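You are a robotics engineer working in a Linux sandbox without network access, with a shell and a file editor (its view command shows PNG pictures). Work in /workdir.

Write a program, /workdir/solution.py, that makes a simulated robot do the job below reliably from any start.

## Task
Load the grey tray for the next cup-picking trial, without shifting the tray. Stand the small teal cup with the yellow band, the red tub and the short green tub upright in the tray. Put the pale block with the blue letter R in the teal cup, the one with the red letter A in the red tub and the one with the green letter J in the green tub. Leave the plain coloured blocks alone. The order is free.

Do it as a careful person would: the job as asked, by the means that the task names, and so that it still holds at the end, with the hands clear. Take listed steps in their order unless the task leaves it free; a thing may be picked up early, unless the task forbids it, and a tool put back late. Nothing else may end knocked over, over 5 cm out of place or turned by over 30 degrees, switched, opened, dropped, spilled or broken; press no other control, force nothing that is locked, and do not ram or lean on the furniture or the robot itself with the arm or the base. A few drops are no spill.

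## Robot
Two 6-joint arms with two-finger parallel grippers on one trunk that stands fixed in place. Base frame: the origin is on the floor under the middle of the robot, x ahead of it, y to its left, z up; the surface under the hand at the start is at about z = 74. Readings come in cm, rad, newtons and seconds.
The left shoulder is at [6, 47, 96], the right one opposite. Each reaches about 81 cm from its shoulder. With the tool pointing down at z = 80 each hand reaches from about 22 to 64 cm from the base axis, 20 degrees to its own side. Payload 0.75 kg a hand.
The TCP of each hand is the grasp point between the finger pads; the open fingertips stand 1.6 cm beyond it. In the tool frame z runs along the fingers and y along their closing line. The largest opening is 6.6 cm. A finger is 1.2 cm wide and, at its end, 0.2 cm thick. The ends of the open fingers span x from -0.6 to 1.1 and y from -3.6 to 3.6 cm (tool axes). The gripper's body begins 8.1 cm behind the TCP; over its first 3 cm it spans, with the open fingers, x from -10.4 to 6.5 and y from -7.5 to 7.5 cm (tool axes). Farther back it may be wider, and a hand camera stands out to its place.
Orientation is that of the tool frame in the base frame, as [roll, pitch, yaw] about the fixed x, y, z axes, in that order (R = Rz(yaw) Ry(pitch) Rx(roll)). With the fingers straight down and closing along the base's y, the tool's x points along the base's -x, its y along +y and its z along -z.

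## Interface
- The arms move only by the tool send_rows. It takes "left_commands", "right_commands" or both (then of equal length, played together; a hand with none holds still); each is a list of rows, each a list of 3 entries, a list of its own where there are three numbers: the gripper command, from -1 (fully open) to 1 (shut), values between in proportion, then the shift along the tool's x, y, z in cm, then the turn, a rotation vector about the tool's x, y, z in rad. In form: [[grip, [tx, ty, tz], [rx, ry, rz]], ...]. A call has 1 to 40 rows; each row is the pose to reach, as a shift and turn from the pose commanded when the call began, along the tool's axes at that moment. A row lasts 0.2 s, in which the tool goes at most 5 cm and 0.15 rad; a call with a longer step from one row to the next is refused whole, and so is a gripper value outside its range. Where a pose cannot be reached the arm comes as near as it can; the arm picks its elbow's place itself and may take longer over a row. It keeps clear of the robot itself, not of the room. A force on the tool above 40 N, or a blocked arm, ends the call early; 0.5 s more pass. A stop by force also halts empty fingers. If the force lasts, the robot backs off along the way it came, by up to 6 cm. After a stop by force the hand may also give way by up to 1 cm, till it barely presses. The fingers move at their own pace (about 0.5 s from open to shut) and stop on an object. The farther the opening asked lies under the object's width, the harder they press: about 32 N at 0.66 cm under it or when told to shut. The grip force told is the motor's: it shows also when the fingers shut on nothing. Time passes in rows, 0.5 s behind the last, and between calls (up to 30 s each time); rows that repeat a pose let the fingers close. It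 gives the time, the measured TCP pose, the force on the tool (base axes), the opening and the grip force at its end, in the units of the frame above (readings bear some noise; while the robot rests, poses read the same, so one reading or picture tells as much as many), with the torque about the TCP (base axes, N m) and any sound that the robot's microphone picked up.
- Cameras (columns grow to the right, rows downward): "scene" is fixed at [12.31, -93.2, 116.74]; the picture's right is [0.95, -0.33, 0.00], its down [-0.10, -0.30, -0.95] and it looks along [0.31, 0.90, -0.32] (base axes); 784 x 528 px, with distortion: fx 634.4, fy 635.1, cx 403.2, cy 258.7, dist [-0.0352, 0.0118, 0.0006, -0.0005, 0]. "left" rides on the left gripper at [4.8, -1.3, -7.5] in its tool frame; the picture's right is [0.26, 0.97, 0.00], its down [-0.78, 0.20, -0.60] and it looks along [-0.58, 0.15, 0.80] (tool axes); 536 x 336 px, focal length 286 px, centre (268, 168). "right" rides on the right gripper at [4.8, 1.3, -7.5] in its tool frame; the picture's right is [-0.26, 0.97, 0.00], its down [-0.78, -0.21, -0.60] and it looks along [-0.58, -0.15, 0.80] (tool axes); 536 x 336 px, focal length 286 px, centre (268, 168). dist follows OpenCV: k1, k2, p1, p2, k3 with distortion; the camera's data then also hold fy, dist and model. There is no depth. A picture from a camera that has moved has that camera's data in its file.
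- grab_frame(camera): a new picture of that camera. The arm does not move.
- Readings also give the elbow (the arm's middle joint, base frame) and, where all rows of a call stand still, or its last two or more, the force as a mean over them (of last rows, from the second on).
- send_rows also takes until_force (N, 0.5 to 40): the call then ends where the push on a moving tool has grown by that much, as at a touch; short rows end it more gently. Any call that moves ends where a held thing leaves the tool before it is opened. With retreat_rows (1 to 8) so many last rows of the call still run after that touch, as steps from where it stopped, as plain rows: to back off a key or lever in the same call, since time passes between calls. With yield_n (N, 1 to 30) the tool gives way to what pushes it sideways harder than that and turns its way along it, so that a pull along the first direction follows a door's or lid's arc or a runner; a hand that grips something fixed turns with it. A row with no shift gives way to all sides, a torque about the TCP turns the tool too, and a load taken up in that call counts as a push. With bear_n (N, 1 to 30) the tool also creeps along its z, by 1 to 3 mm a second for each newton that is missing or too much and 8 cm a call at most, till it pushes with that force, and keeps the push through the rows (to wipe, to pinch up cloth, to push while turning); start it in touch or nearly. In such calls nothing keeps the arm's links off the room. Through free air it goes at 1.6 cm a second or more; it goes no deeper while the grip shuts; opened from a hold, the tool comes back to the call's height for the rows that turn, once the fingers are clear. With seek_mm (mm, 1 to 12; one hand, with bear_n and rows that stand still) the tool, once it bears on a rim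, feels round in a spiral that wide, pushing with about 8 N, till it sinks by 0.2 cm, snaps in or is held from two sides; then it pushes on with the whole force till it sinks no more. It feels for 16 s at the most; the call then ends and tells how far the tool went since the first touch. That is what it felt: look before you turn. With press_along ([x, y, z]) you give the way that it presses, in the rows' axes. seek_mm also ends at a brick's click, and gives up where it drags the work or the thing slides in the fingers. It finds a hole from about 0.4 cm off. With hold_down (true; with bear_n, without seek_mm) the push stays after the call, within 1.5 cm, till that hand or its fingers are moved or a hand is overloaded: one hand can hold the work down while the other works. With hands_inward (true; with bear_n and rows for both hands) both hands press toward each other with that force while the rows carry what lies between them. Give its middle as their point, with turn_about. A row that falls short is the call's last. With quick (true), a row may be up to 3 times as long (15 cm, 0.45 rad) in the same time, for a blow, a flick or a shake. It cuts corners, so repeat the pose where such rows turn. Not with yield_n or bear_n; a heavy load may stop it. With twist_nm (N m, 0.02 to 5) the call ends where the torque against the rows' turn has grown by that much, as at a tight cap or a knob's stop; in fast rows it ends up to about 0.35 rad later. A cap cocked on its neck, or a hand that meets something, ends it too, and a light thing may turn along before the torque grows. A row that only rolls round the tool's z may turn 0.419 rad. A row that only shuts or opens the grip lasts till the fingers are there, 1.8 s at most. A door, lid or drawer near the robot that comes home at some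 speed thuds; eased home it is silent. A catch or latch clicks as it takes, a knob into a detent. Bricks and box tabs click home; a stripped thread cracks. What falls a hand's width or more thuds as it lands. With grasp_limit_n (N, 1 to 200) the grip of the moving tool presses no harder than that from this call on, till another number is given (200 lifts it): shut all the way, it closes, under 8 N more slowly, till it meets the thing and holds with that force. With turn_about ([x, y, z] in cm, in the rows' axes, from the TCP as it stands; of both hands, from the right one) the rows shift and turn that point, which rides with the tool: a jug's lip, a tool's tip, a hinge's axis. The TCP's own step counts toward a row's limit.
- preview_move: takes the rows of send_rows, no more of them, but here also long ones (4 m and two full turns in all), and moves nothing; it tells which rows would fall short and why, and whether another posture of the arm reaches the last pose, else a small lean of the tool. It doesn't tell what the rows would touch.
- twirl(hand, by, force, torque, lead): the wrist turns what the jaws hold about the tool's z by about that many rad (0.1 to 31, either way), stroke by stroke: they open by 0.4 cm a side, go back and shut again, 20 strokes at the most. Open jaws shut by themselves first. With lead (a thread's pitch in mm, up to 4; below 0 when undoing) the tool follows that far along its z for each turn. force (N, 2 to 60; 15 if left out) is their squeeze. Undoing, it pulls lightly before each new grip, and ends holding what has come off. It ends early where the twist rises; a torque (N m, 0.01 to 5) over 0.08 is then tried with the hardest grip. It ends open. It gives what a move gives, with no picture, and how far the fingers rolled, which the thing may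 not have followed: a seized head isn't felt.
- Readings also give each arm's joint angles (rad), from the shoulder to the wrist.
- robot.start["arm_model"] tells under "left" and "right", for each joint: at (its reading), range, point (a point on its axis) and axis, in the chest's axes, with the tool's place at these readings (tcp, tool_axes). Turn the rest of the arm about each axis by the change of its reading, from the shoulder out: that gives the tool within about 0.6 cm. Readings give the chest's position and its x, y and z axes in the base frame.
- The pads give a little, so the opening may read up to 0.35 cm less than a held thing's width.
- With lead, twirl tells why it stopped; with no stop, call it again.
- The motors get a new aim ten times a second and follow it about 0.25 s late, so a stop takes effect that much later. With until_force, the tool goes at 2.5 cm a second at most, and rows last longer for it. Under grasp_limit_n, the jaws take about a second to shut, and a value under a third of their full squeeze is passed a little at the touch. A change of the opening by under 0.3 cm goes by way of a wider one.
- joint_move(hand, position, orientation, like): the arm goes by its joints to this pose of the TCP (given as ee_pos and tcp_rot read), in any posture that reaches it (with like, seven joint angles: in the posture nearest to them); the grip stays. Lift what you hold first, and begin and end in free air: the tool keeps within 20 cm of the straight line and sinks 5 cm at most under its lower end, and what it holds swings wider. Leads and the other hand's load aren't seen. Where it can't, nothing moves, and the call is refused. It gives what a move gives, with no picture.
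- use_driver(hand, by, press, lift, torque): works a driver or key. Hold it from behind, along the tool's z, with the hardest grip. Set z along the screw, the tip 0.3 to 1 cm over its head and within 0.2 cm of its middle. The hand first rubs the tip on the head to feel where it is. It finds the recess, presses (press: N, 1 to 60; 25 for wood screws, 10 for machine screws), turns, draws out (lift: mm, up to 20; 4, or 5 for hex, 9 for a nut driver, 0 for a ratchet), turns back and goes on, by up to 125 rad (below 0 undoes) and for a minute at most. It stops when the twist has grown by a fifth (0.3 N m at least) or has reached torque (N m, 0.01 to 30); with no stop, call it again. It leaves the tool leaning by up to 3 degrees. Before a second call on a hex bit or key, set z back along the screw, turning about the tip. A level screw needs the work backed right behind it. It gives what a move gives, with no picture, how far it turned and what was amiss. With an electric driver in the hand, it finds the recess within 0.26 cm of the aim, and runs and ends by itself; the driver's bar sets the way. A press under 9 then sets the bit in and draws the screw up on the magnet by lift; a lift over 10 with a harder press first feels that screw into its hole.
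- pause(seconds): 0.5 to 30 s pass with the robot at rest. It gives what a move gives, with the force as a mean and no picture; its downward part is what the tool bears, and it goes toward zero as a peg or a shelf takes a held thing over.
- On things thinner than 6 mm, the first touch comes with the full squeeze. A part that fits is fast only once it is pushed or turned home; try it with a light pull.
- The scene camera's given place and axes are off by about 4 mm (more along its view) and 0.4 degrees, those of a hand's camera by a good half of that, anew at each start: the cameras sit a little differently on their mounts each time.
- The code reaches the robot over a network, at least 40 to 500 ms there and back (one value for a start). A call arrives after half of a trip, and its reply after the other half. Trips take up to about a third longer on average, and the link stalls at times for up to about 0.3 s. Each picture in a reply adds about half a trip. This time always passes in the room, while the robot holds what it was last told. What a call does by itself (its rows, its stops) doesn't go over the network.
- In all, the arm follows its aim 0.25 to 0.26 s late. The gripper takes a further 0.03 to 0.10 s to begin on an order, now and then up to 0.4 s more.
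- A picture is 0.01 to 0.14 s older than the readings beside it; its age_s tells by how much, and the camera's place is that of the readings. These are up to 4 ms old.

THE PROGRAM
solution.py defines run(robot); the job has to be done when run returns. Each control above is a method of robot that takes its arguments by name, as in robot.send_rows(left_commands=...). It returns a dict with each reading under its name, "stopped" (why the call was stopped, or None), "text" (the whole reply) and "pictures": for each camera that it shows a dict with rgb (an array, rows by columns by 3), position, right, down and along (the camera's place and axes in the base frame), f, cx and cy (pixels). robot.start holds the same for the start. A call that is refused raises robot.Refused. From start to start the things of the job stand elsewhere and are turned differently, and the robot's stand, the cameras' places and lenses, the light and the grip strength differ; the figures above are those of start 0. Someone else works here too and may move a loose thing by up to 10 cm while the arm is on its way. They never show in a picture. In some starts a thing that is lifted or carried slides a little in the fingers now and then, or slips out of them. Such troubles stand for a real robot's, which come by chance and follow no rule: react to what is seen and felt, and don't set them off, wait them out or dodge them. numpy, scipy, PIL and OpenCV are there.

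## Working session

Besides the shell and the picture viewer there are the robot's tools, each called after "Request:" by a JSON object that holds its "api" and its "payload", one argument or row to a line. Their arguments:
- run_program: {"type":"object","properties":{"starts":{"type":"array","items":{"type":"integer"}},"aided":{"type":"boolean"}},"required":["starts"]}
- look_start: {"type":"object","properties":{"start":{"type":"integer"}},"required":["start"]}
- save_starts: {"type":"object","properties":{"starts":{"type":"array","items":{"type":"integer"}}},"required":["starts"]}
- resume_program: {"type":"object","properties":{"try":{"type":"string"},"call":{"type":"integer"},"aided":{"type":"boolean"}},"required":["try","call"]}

Start 0 reads:
time: 0.0
left_ee_pos: [29.03, 0.09, 100.52]
left_tcp_rot: [3.129, -0.007, 3.141]
left_contact_force: [-0.4, 1.9, -0.5]
left_torque: [-0.06, 0.01, 0.0]
left_finger_gap: 6.61
left_finger_force: 0.0
left_joint angles: [1.115, 0.646, 0.0, 0.787, 0.0, 1.723, 1.114]
left_elbow: [15.99, 26.52, 116.38]
right_ee_pos: [28.92, -39.74, 104.26]
right_tcp_rot: [-3.138, -0.007, -3.14]
right_contact_force: [1.3, 0.0, -0.1]
right_torque: [-0.05, 0.01, 0.01]
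right_finger_gap: 6.61
right_finger_force: 0.0
right_joint angles: [0.307, -0.386, 0.0, 2.018, -0.002, 1.518, 0.305]
right_elbow: [0.5, -48.7, 125.99]
chest position: [-0.02, 0.01, 95.99]
chest axes: [[1.0, 0.0, 0.0], [0.0, 1.0, 0.0], [0.0, 0.0, 1.0]]
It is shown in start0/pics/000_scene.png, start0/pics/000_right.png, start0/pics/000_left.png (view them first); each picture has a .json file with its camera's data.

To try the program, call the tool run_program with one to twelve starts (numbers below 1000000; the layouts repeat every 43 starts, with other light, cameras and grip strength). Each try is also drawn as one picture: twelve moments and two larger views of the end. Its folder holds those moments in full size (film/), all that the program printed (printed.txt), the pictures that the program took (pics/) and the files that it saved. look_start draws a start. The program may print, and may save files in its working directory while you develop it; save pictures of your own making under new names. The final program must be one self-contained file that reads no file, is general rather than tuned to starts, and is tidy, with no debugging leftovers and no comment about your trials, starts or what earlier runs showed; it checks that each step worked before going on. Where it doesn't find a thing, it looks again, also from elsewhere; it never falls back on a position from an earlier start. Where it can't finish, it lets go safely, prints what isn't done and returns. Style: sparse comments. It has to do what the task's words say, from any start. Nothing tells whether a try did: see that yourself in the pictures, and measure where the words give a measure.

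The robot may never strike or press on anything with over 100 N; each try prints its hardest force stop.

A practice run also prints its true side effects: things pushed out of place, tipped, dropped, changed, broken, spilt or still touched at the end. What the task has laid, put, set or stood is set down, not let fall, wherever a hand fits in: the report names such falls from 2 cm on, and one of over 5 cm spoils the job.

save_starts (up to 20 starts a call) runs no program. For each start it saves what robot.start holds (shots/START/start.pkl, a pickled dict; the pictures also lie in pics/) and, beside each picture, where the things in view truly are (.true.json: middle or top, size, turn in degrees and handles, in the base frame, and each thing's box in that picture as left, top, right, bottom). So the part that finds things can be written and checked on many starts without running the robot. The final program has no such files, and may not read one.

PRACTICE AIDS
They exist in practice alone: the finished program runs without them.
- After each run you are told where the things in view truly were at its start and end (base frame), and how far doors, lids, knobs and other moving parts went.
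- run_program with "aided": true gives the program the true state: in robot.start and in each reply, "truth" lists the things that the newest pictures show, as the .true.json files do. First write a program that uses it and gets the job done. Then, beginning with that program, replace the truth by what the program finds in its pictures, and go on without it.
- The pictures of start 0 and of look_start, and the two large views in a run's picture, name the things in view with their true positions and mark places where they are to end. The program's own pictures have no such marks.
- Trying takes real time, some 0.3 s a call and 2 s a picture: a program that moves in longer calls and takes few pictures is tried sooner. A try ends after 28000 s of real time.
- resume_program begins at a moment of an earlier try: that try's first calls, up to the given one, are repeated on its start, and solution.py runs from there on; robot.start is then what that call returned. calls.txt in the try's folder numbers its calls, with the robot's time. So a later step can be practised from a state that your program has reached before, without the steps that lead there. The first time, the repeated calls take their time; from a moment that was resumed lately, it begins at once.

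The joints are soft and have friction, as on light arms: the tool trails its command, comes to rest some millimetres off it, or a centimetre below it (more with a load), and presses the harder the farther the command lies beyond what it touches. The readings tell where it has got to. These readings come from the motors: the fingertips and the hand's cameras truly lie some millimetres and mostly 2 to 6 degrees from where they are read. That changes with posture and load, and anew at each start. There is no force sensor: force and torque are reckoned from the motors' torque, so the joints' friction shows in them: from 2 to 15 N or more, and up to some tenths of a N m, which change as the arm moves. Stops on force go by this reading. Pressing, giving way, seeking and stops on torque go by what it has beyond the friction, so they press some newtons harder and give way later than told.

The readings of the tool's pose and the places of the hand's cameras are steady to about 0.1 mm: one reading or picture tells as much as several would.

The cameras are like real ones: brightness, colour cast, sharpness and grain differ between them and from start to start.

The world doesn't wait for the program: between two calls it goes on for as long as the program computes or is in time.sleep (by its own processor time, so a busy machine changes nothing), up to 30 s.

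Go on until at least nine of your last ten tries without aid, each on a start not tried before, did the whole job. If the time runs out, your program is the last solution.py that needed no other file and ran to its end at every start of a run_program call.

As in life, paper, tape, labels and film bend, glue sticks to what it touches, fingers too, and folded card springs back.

```bash
cd /workdir; ls -laR . | head -50; cat start0/pics/*.json; nproc; free -g; python3 -V; python3 -c "import cv2, scipy, numpy; print(cv2.__version__, scipy.__version__, numpy.__version__)"; pip list 2>/dev/null
```

```text
.:
total 16
drwxr-xr-x  4 agent agent 4096 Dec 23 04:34 .
drwxr-xr-x 22 root  root  4096 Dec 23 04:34 ..
drwxr-xr-x  2 agent agent 4096 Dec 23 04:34 pics
drwxr-xr-x  3 agent agent 4096 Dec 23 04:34 start0

./pics:
total 8
drwxr-xr-x 2 agent agent 4096 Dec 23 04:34 .
drwxr-xr-x 4 agent agent 4096 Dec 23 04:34 ..

./start0:
total 12
drwxr-xr-x 3 agent agent 4096 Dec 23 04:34 .
drwxr-xr-x 4 agent agent 4096 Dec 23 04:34 ..
drwxr-xr-x 2 agent agent 4096 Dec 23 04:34 pics

./start0/pics:
total 1172
drwxr-xr-x 2 agent agent   4096 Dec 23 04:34 .
drwxr-xr-x 3 agent agent   4096 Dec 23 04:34 ..
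-rw-r--r-- 1 agent agent    195 Jan  1  1970 000_left.json
-rw-r--r-- 1 agent agent 268575 Jan  1  1970 000_left.png
-rw-r--r-- 1 agent agent    198 Jan  1  1970 000_right.json
-rw-r--r-- 1 agent agent 253017 Jan  1  1970 000_right.png
-rw-r--r-- 1 agent agent    274 Jan  1  1970 000_scene.json
-rw-r--r-- 1 agent agent 652625 Jan  1  1970 000_scene.png
{"position": [24.31, -1.27, 108.12], "right": [-0.2573, 0.9662, 0.0136], "down": [0.7791, 0.199, 0.5944], "along": [0.5716, 0.1635, -0.8041], "f": 285.8, "cx": 268.0, "cy": 168.0, "age_s": 0.037}{"position": [24.21, -38.42, 111.78], "right": [0.253, 0.9675, -0.0052], "down": [0.7801, -0.2008, 0.5925], "along": [0.5723, -0.1539, -0.8056], "f": 285.8, "cx": 268.0, "cy": 168.0, "age_s": 0.022}{"position": [12.31, -93.2, 116.74], "right": [0.9457, -0.325, 0.0], "down": [-0.1032, -0.3003, -0.9482], "along": [0.3082, 0.8968, -0.3175], "f": 634.4, "cx": 403.2, "cy": 258.7, "fy": 635.1, "dist": [-0.0352, 0.0118, 0.0006, -0.0005, 0], "model": "radial", "age_s": 0.049}2
               total        used        free      shared  buff/cache   available
Mem:               3           0           3           0           0           3
Swap:              0           0           0
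Python 3.13.15
4.12.0 1.16.1 2.3.5
```

View /workdir/start0/pics/000_scene.png

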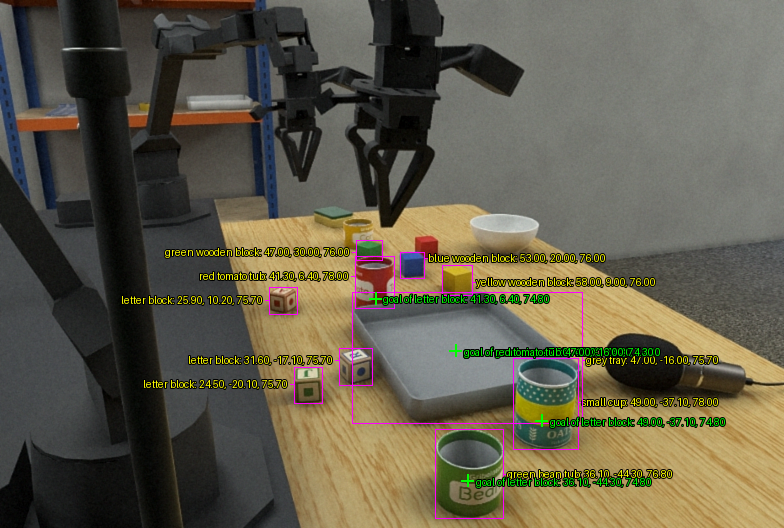

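View /workdir/start0/pics/000_right.png

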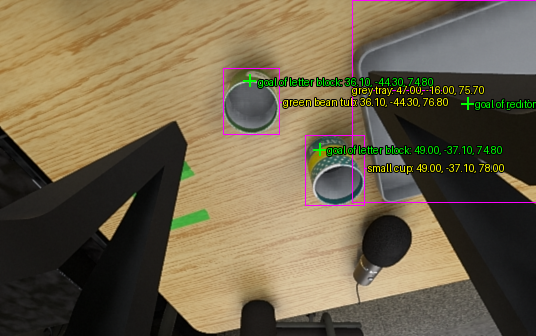

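View /workdir/start0/pics/000_left.png

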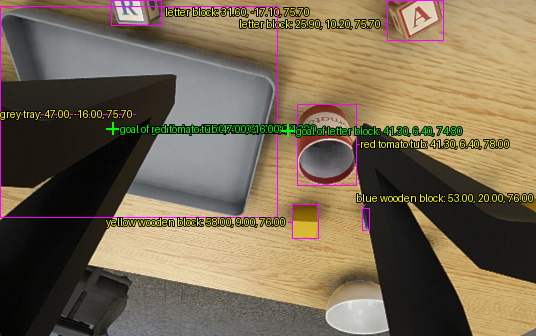

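Request:
{"api": "save_starts", "payload": {
  "starts": [0,1,2,3,4,5,6,7,8,9,10,11,12,13,14,15,16,17,18,19]
}}

```text
shots/0: start.pkl, pics/000_scene.true.json, pics/000_right.true.json, pics/000_left.true.json
shots/1: start.pkl, pics/000_scene.true.json, pics/000_right.true.json, pics/000_left.true.json
shots/2: start.pkl, pics/000_scene.true.json, pics/000_right.true.json, pics/000_left.true.json
shots/3: start.pkl, pics/000_scene.true.json, pics/000_right.true.json, pics/000_left.true.json
shots/4: start.pkl, pics/000_scene.true.json, pics/000_right.true.json, pics/000_left.true.json
shots/5: start.pkl, pics/000_scene.true.json, pics/000_right.true.json, pics/000_left.true.json
shots/6: start.pkl, pics/000_scene.true.json, pics/000_right.true.json, pics/000_left.true.json
shots/7: start.pkl, pics/000_scene.true.json, pics/000_right.true.json, pics/000_left.true.json
shots/8: start.pkl, pics/000_scene.true.json, pics/000_right.true.json, pics/000_left.true.json
shots/9: start.pkl, pics/000_scene.true.json, pics/000_right.true.json, pics/000_left.true.json
shots/10: start.pkl, pics/000_scene.true.json, pics/000_right.true.json, pics/000_left.true.json
shots/11: start.pkl, pics/000_scene.true.json, pics/000_right.true.json, pics/000_left.true.json
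shots/12: start.pkl, pics/000_scene.true.json, pics/000_right.true.json, pics/000_left.true.json
shots/13: start.pkl, pics/000_scene.true.json, pics/000_right.true.json, pics/000_left.true.json
shots/14: start.pkl, pics/000_scene.true.json, pics/000_right.true.json, pics/000_left.true.json
shots/15: start.pkl, pics/000_scene.true.json, pics/000_right.true.json, pics/000_left.true.json
shots/16: start.pkl, pics/000_scene.true.json, pics/000_right.true.json, pics/000_left.true.json
shots/17: start.pkl, pics/000_scene.true.json, pics/000_right.true.json, pics/000_left.true.json
shots/18: start.pkl, pics/000_scene.true.json, pics/000_right.true.json, pics/000_left.true.json
shots/19: start.pkl, pics/000_scene.true.json, pics/000_right.true.json, pics/000_left.true.json
```

```bash
cd /workdir; ls -R shots/0; cat shots/0/pics/000_scene.true.json; echo; python3 -c "
import pickle
d=pickle.load(open('shots/0/start.pkl','rb'))
for k,v in d.items():
    if k=='pictures':
        for c,p in v.items(): print(c,{a:(b if a!='rgb' else b.shape) for a,b in p.items()})
    else: print(k,':',v)
"
```

```text
shots/0:
pics
start.pkl

shots/0/pics:
000_left.json
000_left.png
000_left.true.json
000_right.json
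000_right.png
000_right.true.json
000_scene.json
000_scene.png
000_scene.true.json
{"time_s": 0.0, "things": [{"name": "green bean tub", "centre": [36.1, -44.3, 76.8], "size": [6.6, 6.6, 5.6], "yaw": 100.0, "tilt": 0, "foot_top_z": [74.0, 79.6], "box": [435, 429, 503, 518]}, {"name": "grey tray", "top": [47.0, -16.0, 74.3], "size": [27.0, 21.0], "yaw": -90.0}, {"name": "letter block", "centre": [24.5, -20.1, 75.7], "size": [3.4, 3.4, 3.4], "yaw": 170.0, "tilt": 0, "foot_top_z": [74.0, 77.4], "box": [294, 367, 322, 403]}, {"name": "small cup", "centre": [49.0, -37.1, 78.0], "size": [6.6, 6.6, 8.1], "yaw": 24.0, "tilt": 0, "foot_top_z": [74.0, 82.1], "box": [513, 358, 578, 449]}, {"name": "letter block", "centre": [31.6, -17.1, 75.7], "size": [3.4, 3.4, 3.4], "yaw": 102.0, "tilt": 0, "foot_top_z": [74.0, 77.4], "box": [339, 348, 372, 385]}, {"name": "red tomato tub", "centre": [41.3, 6.4, 78.0], "size": [6.6, 6.6, 8.1], "yaw": -179.0, "tilt": 0, "foot_top_z": [74.0, 82.1], "box": [355, 256, 394, 308]}, {"name": "letter block", "centre": [25.9, 10.2, 75.7], "size": [3.4, 3.4, 3.4], "yaw": 136.0, "tilt": 0, "foot_top_z": [74.0, 77.4], "box": [269, 287, 297, 314]}, {"name": "grey tray", "centre": [47.0, -16.0, 75.7], "size": [30.0, 24.0, 3.5], "yaw": -90.0, "tilt": 0, "foot_top_z": [74.0, 77.5], "box": [352, 292, 582, 423]}, {"name": "yellow wooden block", "centre": [58.0, 9.0, 76.0], "size": [4.0, 4.0, 4.0], "yaw": -76.0, "tilt": 0, "foot_top_z": [74.0, 78.0], "box": [442, 265, 472, 295]}, {"name": "blue wooden block", "centre": [53.0, 20.0, 76.0], "size": [4.0, 4.0, 4.0], "yaw": -93.0, "tilt": 0, "foot_top_z": [74.0, 78.0], "box": [400, 252, 424, 278]}, {"name": "green wooden block", "centre": [47.0, 30.0, 76.0], "size": [4.0, 4.0, 4.0], "yaw": -59.0, "tilt": 0, "foot_top_z":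 [74.0, 78.0], "box": [356, 240, 382, 260]}]}
stopped : None
text : time: 0.0
left_ee_pos: [29.03, 0.09, 100.52]
left_tcp_rot: [3.129, -0.007, 3.141]
left_contact_force: [-0.4, 1.9, -0.5]
left_torque: [-0.06, 0.01, 0.0]
left_finger_gap: 6.61
left_finger_force: 0.0
left_joint angles: [1.115, 0.646, 0.0, 0.787, 0.0, 1.723, 1.114]
left_elbow: [15.99, 26.52, 116.38]
right_ee_pos: [28.92, -39.74, 104.26]
right_tcp_rot: [-3.138, -0.007, -3.14]
right_contact_force: [1.3, 0.0, -0.1]
right_torque: [-0.05, 0.01, 0.01]
right_finger_gap: 6.61
right_finger_force: 0.0
right_joint angles: [0.307, -0.386, 0.0, 2.018, -0.002, 1.518, 0.305]
right_elbow: [0.5, -48.7, 125.99]
chest position: [-0.02, 0.01, 95.99]
chest axes: [[1.0, 0.0, 0.0], [0.0, 1.0, 0.0], [0.0, 0.0, 1.0]]
time : 0.0
left_ee_pos : [29.03, 0.09, 100.52]
left_tcp_rot : [3.129, -0.007, 3.141]
left_contact_force : [-0.4, 1.9, -0.5]
left_torque : [-0.06, 0.01, 0.0]
left_finger_gap : 6.61
left_finger_force : 0.0
left_joint angles : [1.115, 0.646, 0.0, 0.787, 0.0, 1.723, 1.114]
left_elbow : [15.99, 26.52, 116.38]
right_ee_pos : [28.92, -39.74, 104.26]
right_tcp_rot : [-3.138, -0.007, -3.14]
right_contact_force : [1.3, 0.0, -0.1]
right_torque : [-0.05, 0.01, 0.01]
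right_finger_gap : 6.61
right_finger_force : 0.0
right_joint angles : [0.307, -0.386, 0.0, 2.018, -0.002, 1.518, 0.305]
right_elbow : [0.5, -48.7, 125.99]
chest position : [-0.02, 0.01, 95.99]
chest axes : [[1.0, 0.0, 0.0], [0.0, 1.0, 0.0], [0.0, 0.0, 1.0]]
scene {'position': array([ 12.31, -93.2 , 116.74]), 'right': array([ 0.9457, -0.325 ,  0.    ]), 'down': array([-0.1032, -0.3003, -0.9482]), 'along': array([ 0.3082,  0.8968, -0.3175]), 'f': 634.4, 'cx': 403.2, 'cy': 258.7, 'fy': 635.1, 'dist': array([-0.0352,  0.0118,  0.0006, -0.0005,  0.    ]), 'model': 'radial', 'age_s': 0.049, 'rgb': (528, 784, 3)}
right {'position': array([ 24.21, -38.42, 111.78]), 'right': array([ 0.253 ,  0.9675, -0.0052]), 'down': array([ 0.7801, -0.2008,  0.5925]), 'along': array([ 0.5723, -0.1539, -0.8056]), 'f': 285.8, 'cx': 268.0, 'cy': 168.0, 'age_s': 0.022, 'rgb': (336, 536, 3)}
left {'position': array([ 24.31,  -1.27, 108.12]), 'right': array([-0.2573,  0.9662,  0.0136]), 'down': array([0.7791, 0.199 , 0.5944]), 'along': array([ 0.5716,  0.1635, -0.8041]), 'f': 285.8, 'cx': 268.0, 'cy': 168.0, 'age_s': 0.037, 'rgb': (336, 536, 3)}
arm_model : {'left': {'at': [1.11457, 0.64542, 0.0, 0.78802, 0.0007, 1.72264, 1.11335], 'range': [[-3.05433, 3.05433], [-1.81514, 1.22173], [0.0, 0.0], [0.03491, 3.10669], [-3.05433, 3.05433], [-1.8326, 2.19911], [-3.05433, 3.05433]], 'point': [[6.0, 47.0, -4.81], [6.0, 47.0, 0.0], [6.0, 47.0, 0.0], [16.05, 26.53, 20.38], [24.77, 8.75, 23.13], [29.14, -0.15, 24.5], [29.07, -0.01, 14.02]], 'axis': [[0.0, 0.0, -1.0], [0.8977, 0.4406, 0.0], [0.0, 0.0, 0.0], [0.8977, 0.4406, 0.0], [-0.4364, 0.8892, -0.1371], [0.8978, 0.4405, -0.0008], [0.007, -0.0126, 0.9999]], 'slides': [False, False, False, False, False, False, False], 'tcp': [29.01, 0.11, 4.52], 'tool_axes': [[-1.0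, 0.0004, 0.0062], [0.0005, 0.9999, 0.0126], [-0.0062, 0.0126, -0.9999]]}, 'right': {'at': [0.30683, -0.38572, 0.0, 2.01708, -0.00122, 1.51791, 0.30491], 'range': [[-3.05433, 3.05433], [-1.81514, 1.22173], [0.0, 0.0], [0.03491, 3.10669], [-3.05433, 3.05433], [-1.8326, 2.19911], [-3.05433, 3.05433]], 'point': [[6.0, -47.0, -4.8], [6.0, -47.0, 0.0], [6.0, -47.0, 0.0], [0.5, -48.74, 30.04], [19.53, -42.71, 28.83], [29.04, -39.7, 28.22], [28.97, -39.73, 17.75]], 'axis': [[0.0, 0.0, 1.0], [-0.3021, 0.9533, 0.0], [0.0, 0.0, 0.0], [-0.3021, 0.9533, 0.0], [0.9515, 0.3015, -0.0604], [-0.3021, 0.9533, -0.0012], [-0.0069, -0.0034, -1.0]], 'slides': [False, False, False, False, False, False, False], 'tcp': [28.91, -39.77, 8.25], 'tool_axes': [[-1.0, -0.0011, 0.0061], [-0.0012, 1.0, -0.0034], [-0.0061, -0.0034, -1.0]]}}
```

```bash
cd /workdir; cat > tools_dump.py <<'E'
import json,glob,pickle,sys
for s in map(int,sys.argv[1:]):
    d=pickle.load(open(f'shots/{s}/start.pkl','rb'))
    th={}
    for c in ('scene','left','right'):
        for t in json.load(open(f'shots/{s}/pics/000_{c}.true.json'))['things']:
            if 'centre' in t: th[(t['name'],tuple(t['centre']))]=t
    print('--',s,d['left_ee_pos'],d['right_ee_pos'],d['chest position'],d['pictures']['scene']['position'],d['pictures']['scene']['along'],d['pictures']['scene']['f'])
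    for k,t in sorted(th.items()):
        if 'wooden' in k[0]: continue
        print('   ',t['name'],t['centre'],t['size'],t['yaw'])
    print('   ',[(k[0].split()[0],k[1]) for k in th if 'wooden' in k[0]])
E
python3 tools_dump.py $(seq 0 19)
python3 -c "
from PIL import Image
for k in range(0,20,4):
    im=Image.new('RGB',(784*2,528*2))
    for i in range(4):
        im.paste(Image.open(f'shots/{k+i}/pics/000_scene.png'),((i%2)*784,(i//2)*528))
    im.save(f'pics/m{k}.png')
"
```

```text
-- 0 [29.03, 0.09, 100.52] [28.92, -39.74, 104.26] [-0.02, 0.01, 95.99] [ 12.31 -93.2  116.74] [ 0.3082  0.8968 -0.3175] 634.4
    green bean tub [36.1, -44.3, 76.8] [6.6, 6.6, 5.6] 100.0
    grey tray [47.0, -16.0, 75.7] [30.0, 24.0, 3.5] -90.0
    letter block [24.5, -20.1, 75.7] [3.4, 3.4, 3.4] 170.0
    letter block [25.9, 10.2, 75.7] [3.4, 3.4, 3.4] 136.0
    letter block [31.6, -17.1, 75.7] [3.4, 3.4, 3.4] 102.0
    red tomato tub [41.3, 6.4, 78.0] [6.6, 6.6, 8.1] -179.0
    small cup [49.0, -37.1, 78.0] [6.6, 6.6, 8.1] 24.0
    [('yellow', (58.0, 9.0, 76.0)), ('blue', (53.0, 20.0, 76.0)), ('green', (47.0, 30.0, 76.0))]
-- 1 [35.37, 1.41, 100.43] [39.48, -34.75, 104.63] [0.01, 0.0, 96.01] [ 89.62  46.73 124.41] [-0.7013 -0.5891 -0.4015] 692.7
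    foam windscreen [67.0, -26.7, 77.7] [7.1, 7.1, 9.4] -26.0
    green bean tub [33.6, -32.2, 76.8] [6.6, 6.6, 5.6] 131.0
    grey tray [47.0, -11.0, 75.7] [30.0, 24.0, 3.5] -90.0
    letter block [21.9, 2.0, 75.7] [3.4, 3.4, 3.4] 163.0
    letter block [23.8, 19.9, 75.7] [3.4, 3.4, 3.4] -93.0
    letter block [28.5, -14.9, 75.7] [3.4, 3.4, 3.4] 83.0
    microphone [72.5, -29.4, 76.8] [4.1, 4.1, 16.8] -26.0
    red tomato tub [39.5, 19.8, 78.0] [6.6, 6.6, 8.1] -133.0
    small cup [47.4, -34.3, 78.0] [6.6, 6.6, 8.1] -11.0
    [('yellow', (58.0, 14.0, 76.0)), ('green', (47.0, 35.0, 76.0))]
-- 2 [35.42, 0.43, 100.5] [33.65, -31.93, 112.74] [0.01, 0.01, 95.99] [ 99.46  22.79 126.41] [-0.7946 -0.4083 -0.4493] 643.1
    green bean tub [25.5, -44.6, 76.8] [6.6, 6.6, 5.6] -68.0
    grey tray [52.0, -16.0, 75.7] [30.0, 24.0, 3.5] -90.0
    letter block [26.5, -12.2, 75.7] [3.4, 3.4, 3.4] -146.0
    letter block [35.7, -10.3, 75.7] [3.4, 3.4, 3.4] -110.0
    letter block [40.1, 7.9, 75.7] [3.4, 3.4, 3.4] -149.0
    red tomato tub [54.2, 6.6, 78.0] [6.6, 6.6, 8.1] -141.0
    small cup [39.1, -44.0, 78.0] [6.6, 6.6, 8.1] -60.0
    [('yellow', (63.0, 9.0, 76.0)), ('blue', (58.0, 20.0, 76.0)), ('green', (52.0, 30.0, 76.0))]
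-- 3 [35.28, 3.0, 100.47] [40.36, -35.92, 108.53] [0.02, 0.0, 96.01] [114.61 -41.8  124.22] [-0.8215  0.3747 -0.4298] 571.3
    green bean tub [45.5, -35.7, 76.8] [6.6, 6.6, 5.6] -74.0
    grey tray [57.0, -11.0, 75.7] [30.0, 24.0, 3.5] -90.0
    letter block [26.6, -25.4, 75.7] [3.4, 3.4, 3.4] 1.0
    letter block [27.9, -15.1, 75.7] [3.4, 3.4, 3.4] -140.0
    letter block [32.1, -1.9, 75.7] [3.4, 3.4, 3.4] -164.0
    red tomato tub [48.6, 20.9, 78.0] [6.6, 6.6, 8.1] 77.0
    small cup [62.6, -33.5, 78.0] [6.6, 6.6, 8.1] 63.0
    [('yellow', (68.0, 14.0, 76.0)), ('blue', (63.0, 25.0, 76.0))]
-- 4 [28.65, 4.59, 107.71] [42.14, -41.55, 109.86] [0.01, -0.0, 96.0] [119.39 -23.51 123.63] [-0.8969  0.13   -0.4227] 587.7
    foam windscreen [67.0, -26.7, 77.7] [7.1, 7.1, 9.4] -26.0
    green bean tub [33.8, -27.3, 76.8] [6.6, 6.6, 5.6] -153.0
    grey tray [55.4, -5.2, 75.7] [30.0, 24.0, 3.5] 180.0
    letter block [22.8, -12.2, 75.7] [3.4, 3.4, 3.4] 162.0
    letter block [28.0, 15.1, 75.7] [3.4, 3.4, 3.4] -95.0
    letter block [29.1, -17.2, 75.7] [3.4, 3.4, 3.4] -63.0
    red tomato tub [45.1, 19.4, 78.0] [6.6, 6.6, 8.1] -108.0
    small cup [35.9, -43.8, 78.0] [6.6, 6.6, 8.1] 160.0
    [('yellow', (58.0, 14.0, 76.0))]
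-- 5 [35.32, 2.91, 103.26] [33.63, -34.08, 104.31] [0.01, -0.01, 96.01] [120.36 -25.63 124.13] [-0.8805  0.1458 -0.4511] 530.3
    green bean tub [31.7, -33.3, 76.8] [6.6, 6.6, 5.6] 124.0
    grey tray [60.1, -9.9, 75.7] [30.0, 24.0, 3.5] -172.0
    letter block [23.7, -3.1, 75.7] [3.4, 3.4, 3.4] 87.0
    letter block [35.6, -16.7, 75.7] [3.4, 3.4, 3.4] -144.0
    letter block [37.6, 7.1, 75.7] [3.4, 3.4, 3.4] -46.0
    red tomato tub [40.8, 17.0, 78.0] [6.6, 6.6, 8.1] -150.0
    small cup [50.3, -37.4, 78.0] [6.6, 6.6, 8.1] 64.0
    [('yellow', (63.0, 9.0, 76.0)), ('blue', (58.0, 20.0, 76.0)), ('green', (52.0, 30.0, 76.0))]
-- 6 [28.95, -0.16, 100.55] [28.7, -36.0, 109.3] [-0.0, 0.01, 95.99] [  27.38 -102.24  114.37] [ 0.0591  0.9564 -0.2861] 659.5
    green bean tub [30.1, -46.0, 76.8] [6.6, 6.6, 5.6] 24.0
    grey tray [47.5, -20.4, 75.7] [30.0, 24.0, 3.5] 90.0
    letter block [24.5, -2.4, 75.7] [3.4, 3.4, 3.4] -95.0
    letter block [25.3, -16.1, 75.7] [3.4, 3.4, 3.4] -132.0
    letter block [30.9, -23.8, 75.7] [3.4, 3.4, 3.4] -120.0
    red tomato tub [36.6, 17.0, 78.0] [6.6, 6.6, 8.1] 65.0
    small cup [41.7, -48.9, 78.0] [6.6, 6.6, 8.1] 116.0
    [('yellow', (58.0, 9.0, 76.0)), ('blue', (53.0, 20.0, 76.0)), ('green', (47.0, 30.0, 76.0))]
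-- 7 [35.25, 3.64, 100.5] [34.77, -35.53, 107.48] [0.02, 0.02, 96.0] [108.91 -34.63 118.17] [-0.9147  0.2438 -0.3223] 680.0
    green bean tub [22.6, -34.8, 76.8] [6.6, 6.6, 5.6] 52.0
    grey tray [52.0, -11.0, 75.7] [30.0, 24.0, 3.5] -90.0
    letter block [24.9, -19.0, 75.7] [3.4, 3.4, 3.4] -120.0
    letter block [25.0, 1.4, 75.7] [3.4, 3.4, 3.4] -91.0
    letter block [30.0, 8.0, 75.7] [3.4, 3.4, 3.4] -63.0
    red tomato tub [43.5, 11.2, 78.0] [6.6, 6.6, 8.1] -102.0
    small cup [35.0, -40.9, 78.0] [6.6, 6.6, 8.1] -78.0
    [('yellow', (63.0, 14.0, 76.0)), ('blue', (58.0, 25.0, 76.0)), ('green', (52.0, 35.0, 76.0))]
-- 8 [29.02, -0.27, 103.66] [36.67, -44.73, 105.54] [-0.02, 0.0, 96.0] [  40.27 -107.76  118.61] [-0.0324  0.9437 -0.3291] 692.7
    green bean tub [25.4, -29.1, 76.8] [6.6, 6.6, 5.6] -59.0
    grey tray [52.0, -16.0, 75.7] [30.0, 24.0, 3.5] -90.0
    letter block [22.4, -5.0, 75.7] [3.4, 3.4, 3.4] 80.0
    letter block [31.2, -11.5, 75.7] [3.4, 3.4, 3.4] -159.0
    letter block [34.4, -5.4, 75.7] [3.4, 3.4, 3.4] 150.0
    red tomato tub [38.6, 12.8, 78.0] [6.6, 6.6, 8.1] -116.0
    small cup [58.3, -50.0, 78.0] [6.6, 6.6, 8.1] -20.0
    []
-- 9 [28.82, 3.23, 104.63] [29.58, -32.96, 110.88] [-0.01, -0.0, 95.99] [103.11  34.58 114.68] [-0.8041 -0.5187 -0.2906] 646.7
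    green bean tub [27.3, -38.0, 76.8] [6.6, 6.6, 5.6] 1.0
    grey tray [52.3, -6.6, 75.7] [30.0, 24.0, 3.5] 0.0
    letter block [23.3, -7.4, 75.7] [3.4, 3.4, 3.4] -62.0
    letter block [25.0, -21.6, 75.7] [3.4, 3.4, 3.4] 103.0
    letter block [29.2, 4.0, 75.7] [3.4, 3.4, 3.4] -53.0
    red tomato tub [42.2, 12.5, 78.0] [6.6, 6.6, 8.1] 68.0
    small cup [53.3, -35.0, 78.0] [6.6, 6.6, 8.1] 133.0
    []
-- 10 [29.01, 0.8, 105.35] [40.02, -42.0, 111.8] [0.01, 0.01, 96.0] [147.95  20.23 133.68] [-0.8893 -0.2896 -0.3539] 692.7
    green bean tub [33.7, -45.2, 76.8] [6.6, 6.6, 5.6] -112.0
    grey tray [52.0, -16.0, 75.7] [30.0, 24.0, 3.5] -90.0
    letter block [25.8, -7.6, 75.7] [3.4, 3.4, 3.4] 67.0
    letter block [27.3, -22.7, 75.7] [3.4, 3.4, 3.4] -146.0
    letter block [36.6, -11.4, 75.7] [3.4, 3.4, 3.4] -10.0
    red tomato tub [40.0, 9.9, 78.0] [6.6, 6.6, 8.1] -41.0
    small cup [57.8, -43.0, 78.0] [6.6, 6.6, 8.1] 118.0
    []
-- 11 [28.69, 4.24, 106.17] [37.6, -29.9, 109.88] [0.0, 0.0, 96.01] [ 40.98  69.7  119.5 ] [-0.0733 -0.9333 -0.3516] 691.9
    green bean tub [38.6, -24.5, 76.8] [6.6, 6.6, 5.6] 127.0
    grey tray [57.0, -11.0, 75.7] [30.0, 24.0, 3.5] -90.0
    letter block [26.3, -18.7, 75.7] [3.4, 3.4, 3.4] -60.0
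    letter block [35.3, 10.9, 75.7] [3.4, 3.4, 3.4] -165.0
    letter block [38.5, -9.8, 75.7] [3.4, 3.4, 3.4] 44.0
    red tomato tub [43.6, 12.0, 78.0] [6.6, 6.6, 8.1] 1.0
    small cup [56.0, -40.5, 78.0] [6.6, 6.6, 8.1] 48.0
    []
-- 12 [34.38, 8.38, 100.64] [31.3, -16.64, 110.58] [0.0, 0.01, 95.99] [ 16.32  76.47 116.14] [ 0.2712 -0.9109 -0.3109] 655.1
    green bean tub [39.3, -36.4, 76.8] [6.6, 6.6, 5.6] 133.0
    grey tray [61.3, -3.5, 75.7] [30.0, 24.0, 3.5] -89.0
    letter block [32.1, -3.2, 75.7] [3.4, 3.4, 3.4] -148.0
    letter block [39.9, -17.1, 75.7] [3.4, 3.4, 3.4] -54.0
    letter block [44.6, 14.8, 75.7] [3.4, 3.4, 3.4] 159.0
    red tomato tub [54.2, 29.2, 78.0] [6.6, 6.6, 8.1] -110.0
    small cup [51.1, -26.5, 78.0] [6.6, 6.6, 8.1] -169.0
    []
-- 13 [28.61, 5.03, 107.05] [40.94, -38.92, 107.68] [0.0, 0.0, 96.02] [ 92.1   41.03 127.37] [-0.684  -0.554  -0.4746] 681.5
    green bean tub [34.5, -18.3, 76.8] [6.6, 6.6, 5.6] -91.0
    grey tray [55.6, -8.3, 75.7] [30.0, 24.0, 3.5] 84.0
    letter block [26.4, 3.3, 75.7] [3.4, 3.4, 3.4] -39.0
    letter block [28.2, -27.5, 75.7] [3.4, 3.4, 3.4] -140.0
    letter block [36.4, 11.5, 75.7] [3.4, 3.4, 3.4] 20.0
    red tomato tub [50.1, 17.1, 78.0] [6.6, 6.6, 8.1] -85.0
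    small cup [42.5, -43.9, 78.0] [6.6, 6.6, 8.1] -50.0
    []
-- 14 [28.21, 6.76, 105.08] [31.9, -27.06, 113.22] [-0.0, 0.01, 95.99] [ 30.51  83.01 115.17] [ 0.0907 -0.9554 -0.2811] 688.7
    green bean tub [40.2, -32.4, 76.8] [6.6, 6.6, 5.6] -102.0
    grey tray [56.6, -3.5, 75.7] [30.0, 24.0, 3.5] 177.0
    letter block [27.4, 3.4, 75.7] [3.4, 3.4, 3.4] -157.0
    letter block [30.1, -15.4, 75.7] [3.4, 3.4, 3.4] 108.0
    letter block [37.9, -14.9, 75.7] [3.4, 3.4, 3.4] -177.0
    red tomato tub [45.9, 24.4, 78.0] [6.6, 6.6, 8.1] -119.0
    small cup [65.0, -38.7, 78.0] [6.6, 6.6, 8.1] -37.0
    []
-- 15 [35.12, 4.53, 100.53] [30.01, -29.15, 110.4] [-0.0, 0.02, 96.0] [117.06  -4.14 129.58] [-0.8647 -0.0257 -0.5016] 607.2
    green bean tub [52.4, -31.4, 76.8] [6.6, 6.6, 5.6] -79.0
    grey tray [57.0, -11.0, 75.7] [30.0, 24.0, 3.5] -90.0
    letter block [28.7, 4.0, 75.7] [3.4, 3.4, 3.4] 89.0
    letter block [28.9, -0.9, 75.7] [3.4, 3.4, 3.4] 1.0
    letter block [33.7, -24.1, 75.7] [3.4, 3.4, 3.4] 133.0
    red tomato tub [53.8, 24.3, 78.0] [6.6, 6.6, 8.1] 11.0
    small cup [45.3, -42.3, 78.0] [6.6, 6.6, 8.1] -137.0
    [('yellow', (68.0, 14.0, 76.0)), ('blue', (63.0, 25.0, 76.0))]
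-- 16 [28.98, -0.47, 100.5] [39.6, -47.06, 103.63] [0.02, -0.01, 95.99] [ 99.42 -54.46 124.19] [-0.7889  0.4235 -0.4453] 543.2
    foam windscreen [67.0, -31.7, 77.7] [7.1, 7.1, 9.4] -26.0
    green bean tub [21.1, -40.8, 76.8] [6.6, 6.6, 5.6] -75.0
    grey tray [49.9, -12.2, 75.7] [30.0, 24.0, 3.5] 180.0
    letter block [20.8, -2.7, 75.7] [3.4, 3.4, 3.4] -174.0
    letter block [22.2, -17.6, 75.7] [3.4, 3.4, 3.4] 137.0
    letter block [24.1, -29.6, 75.7] [3.4, 3.4, 3.4] 102.0
    microphone [72.5, -34.4, 76.8] [4.1, 4.1, 16.8] -26.0
    red tomato tub [38.7, 11.4, 78.0] [6.6, 6.6, 8.1] 2.0
    small cup [49.4, -30.2, 78.0] [6.6, 6.6, 8.1] 63.0
    [('yellow', (58.0, 9.0, 76.0)), ('blue', (53.0, 20.0, 76.0)), ('green', (47.0, 30.0, 76.0))]
-- 17 [35.16, 4.34, 102.54] [37.7, -36.0, 104.69] [-0.01, 0.01, 96.02] [118.52  36.34 120.1 ] [-0.8492 -0.433  -0.3022] 640.2
    green bean tub [42.1, -35.8, 76.8] [6.6, 6.6, 5.6] 8.0
    grey tray [51.4, -15.8, 75.7] [30.0, 24.0, 3.5] -169.0
    letter block [26.1, -20.4, 75.7] [3.4, 3.4, 3.4] -10.0
    letter block [30.1, 13.8, 75.7] [3.4, 3.4, 3.4] 139.0
    letter block [39.8, 3.9, 75.7] [3.4, 3.4, 3.4] -167.0
    red tomato tub [47.4, 25.2, 78.0] [6.6, 6.6, 8.1] 66.0
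    small cup [48.5, -48.0, 78.0] [6.6, 6.6, 8.1] -144.0
    [('yellow', (68.0, 14.0, 76.0)), ('blue', (63.0, 25.0, 76.0))]
-- 18 [28.84, 3.67, 107.4] [30.77, -28.34, 111.77] [0.01, 0.01, 96.0] [115.96  -0.97 123.31] [-0.9161 -0.1107 -0.3854] 600.2
    green bean tub [22.2, -26.4, 76.8] [6.6, 6.6, 5.6] -107.0
    grey tray [47.0, -11.0, 75.7] [30.0, 24.0, 3.5] -90.0
    letter block [21.7, -6.9, 75.7] [3.4, 3.4, 3.4] 163.0
    letter block [27.7, -12.2, 75.7] [3.4, 3.4, 3.4] 144.0
    letter block [35.9, 11.2, 75.7] [3.4, 3.4, 3.4] -157.0
    red tomato tub [40.9, 24.8, 78.0] [6.6, 6.6, 8.1] -30.0
    small cup [45.8, -46.9, 78.0] [6.6, 6.6, 8.1] -88.0
    [('yellow', (58.0, 14.0, 76.0))]
-- 19 [39.57, 47.05, 103.66] [34.25, -37.77, 108.03] [-0.01, -0.01, 95.99] [192.71  24.08 159.3 ] [-0.9026 -0.1553 -0.4015] 692.7
    green bean tub [25.1, -43.6, 76.8] [6.6, 6.6, 5.6] 27.0
    grey tray [52.0, -16.0, 75.7] [30.0, 24.0, 3.5] -90.0
    letter block [26.6, 0.1, 75.7] [3.4, 3.4, 3.4] -14.0
    letter block [29.1, -15.3, 75.7] [3.4, 3.4, 3.4] -81.0
    letter block [33.0, 8.8, 75.7] [3.4, 3.4, 3.4] -28.0
    red tomato tub [43.3, 5.6, 78.0] [6.6, 6.6, 8.1] -57.0
    small cup [47.2, -48.8, 78.0] [6.6, 6.6, 8.1] -58.0Traceback (most recent call last):
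  File "/workdir/tools_dump.py", line 11, in <module>
    print('   ',t['name'],t['centre'],t['size'],t['yaw'])
                                      ~^^^^^^^^
KeyError: 'size'
```

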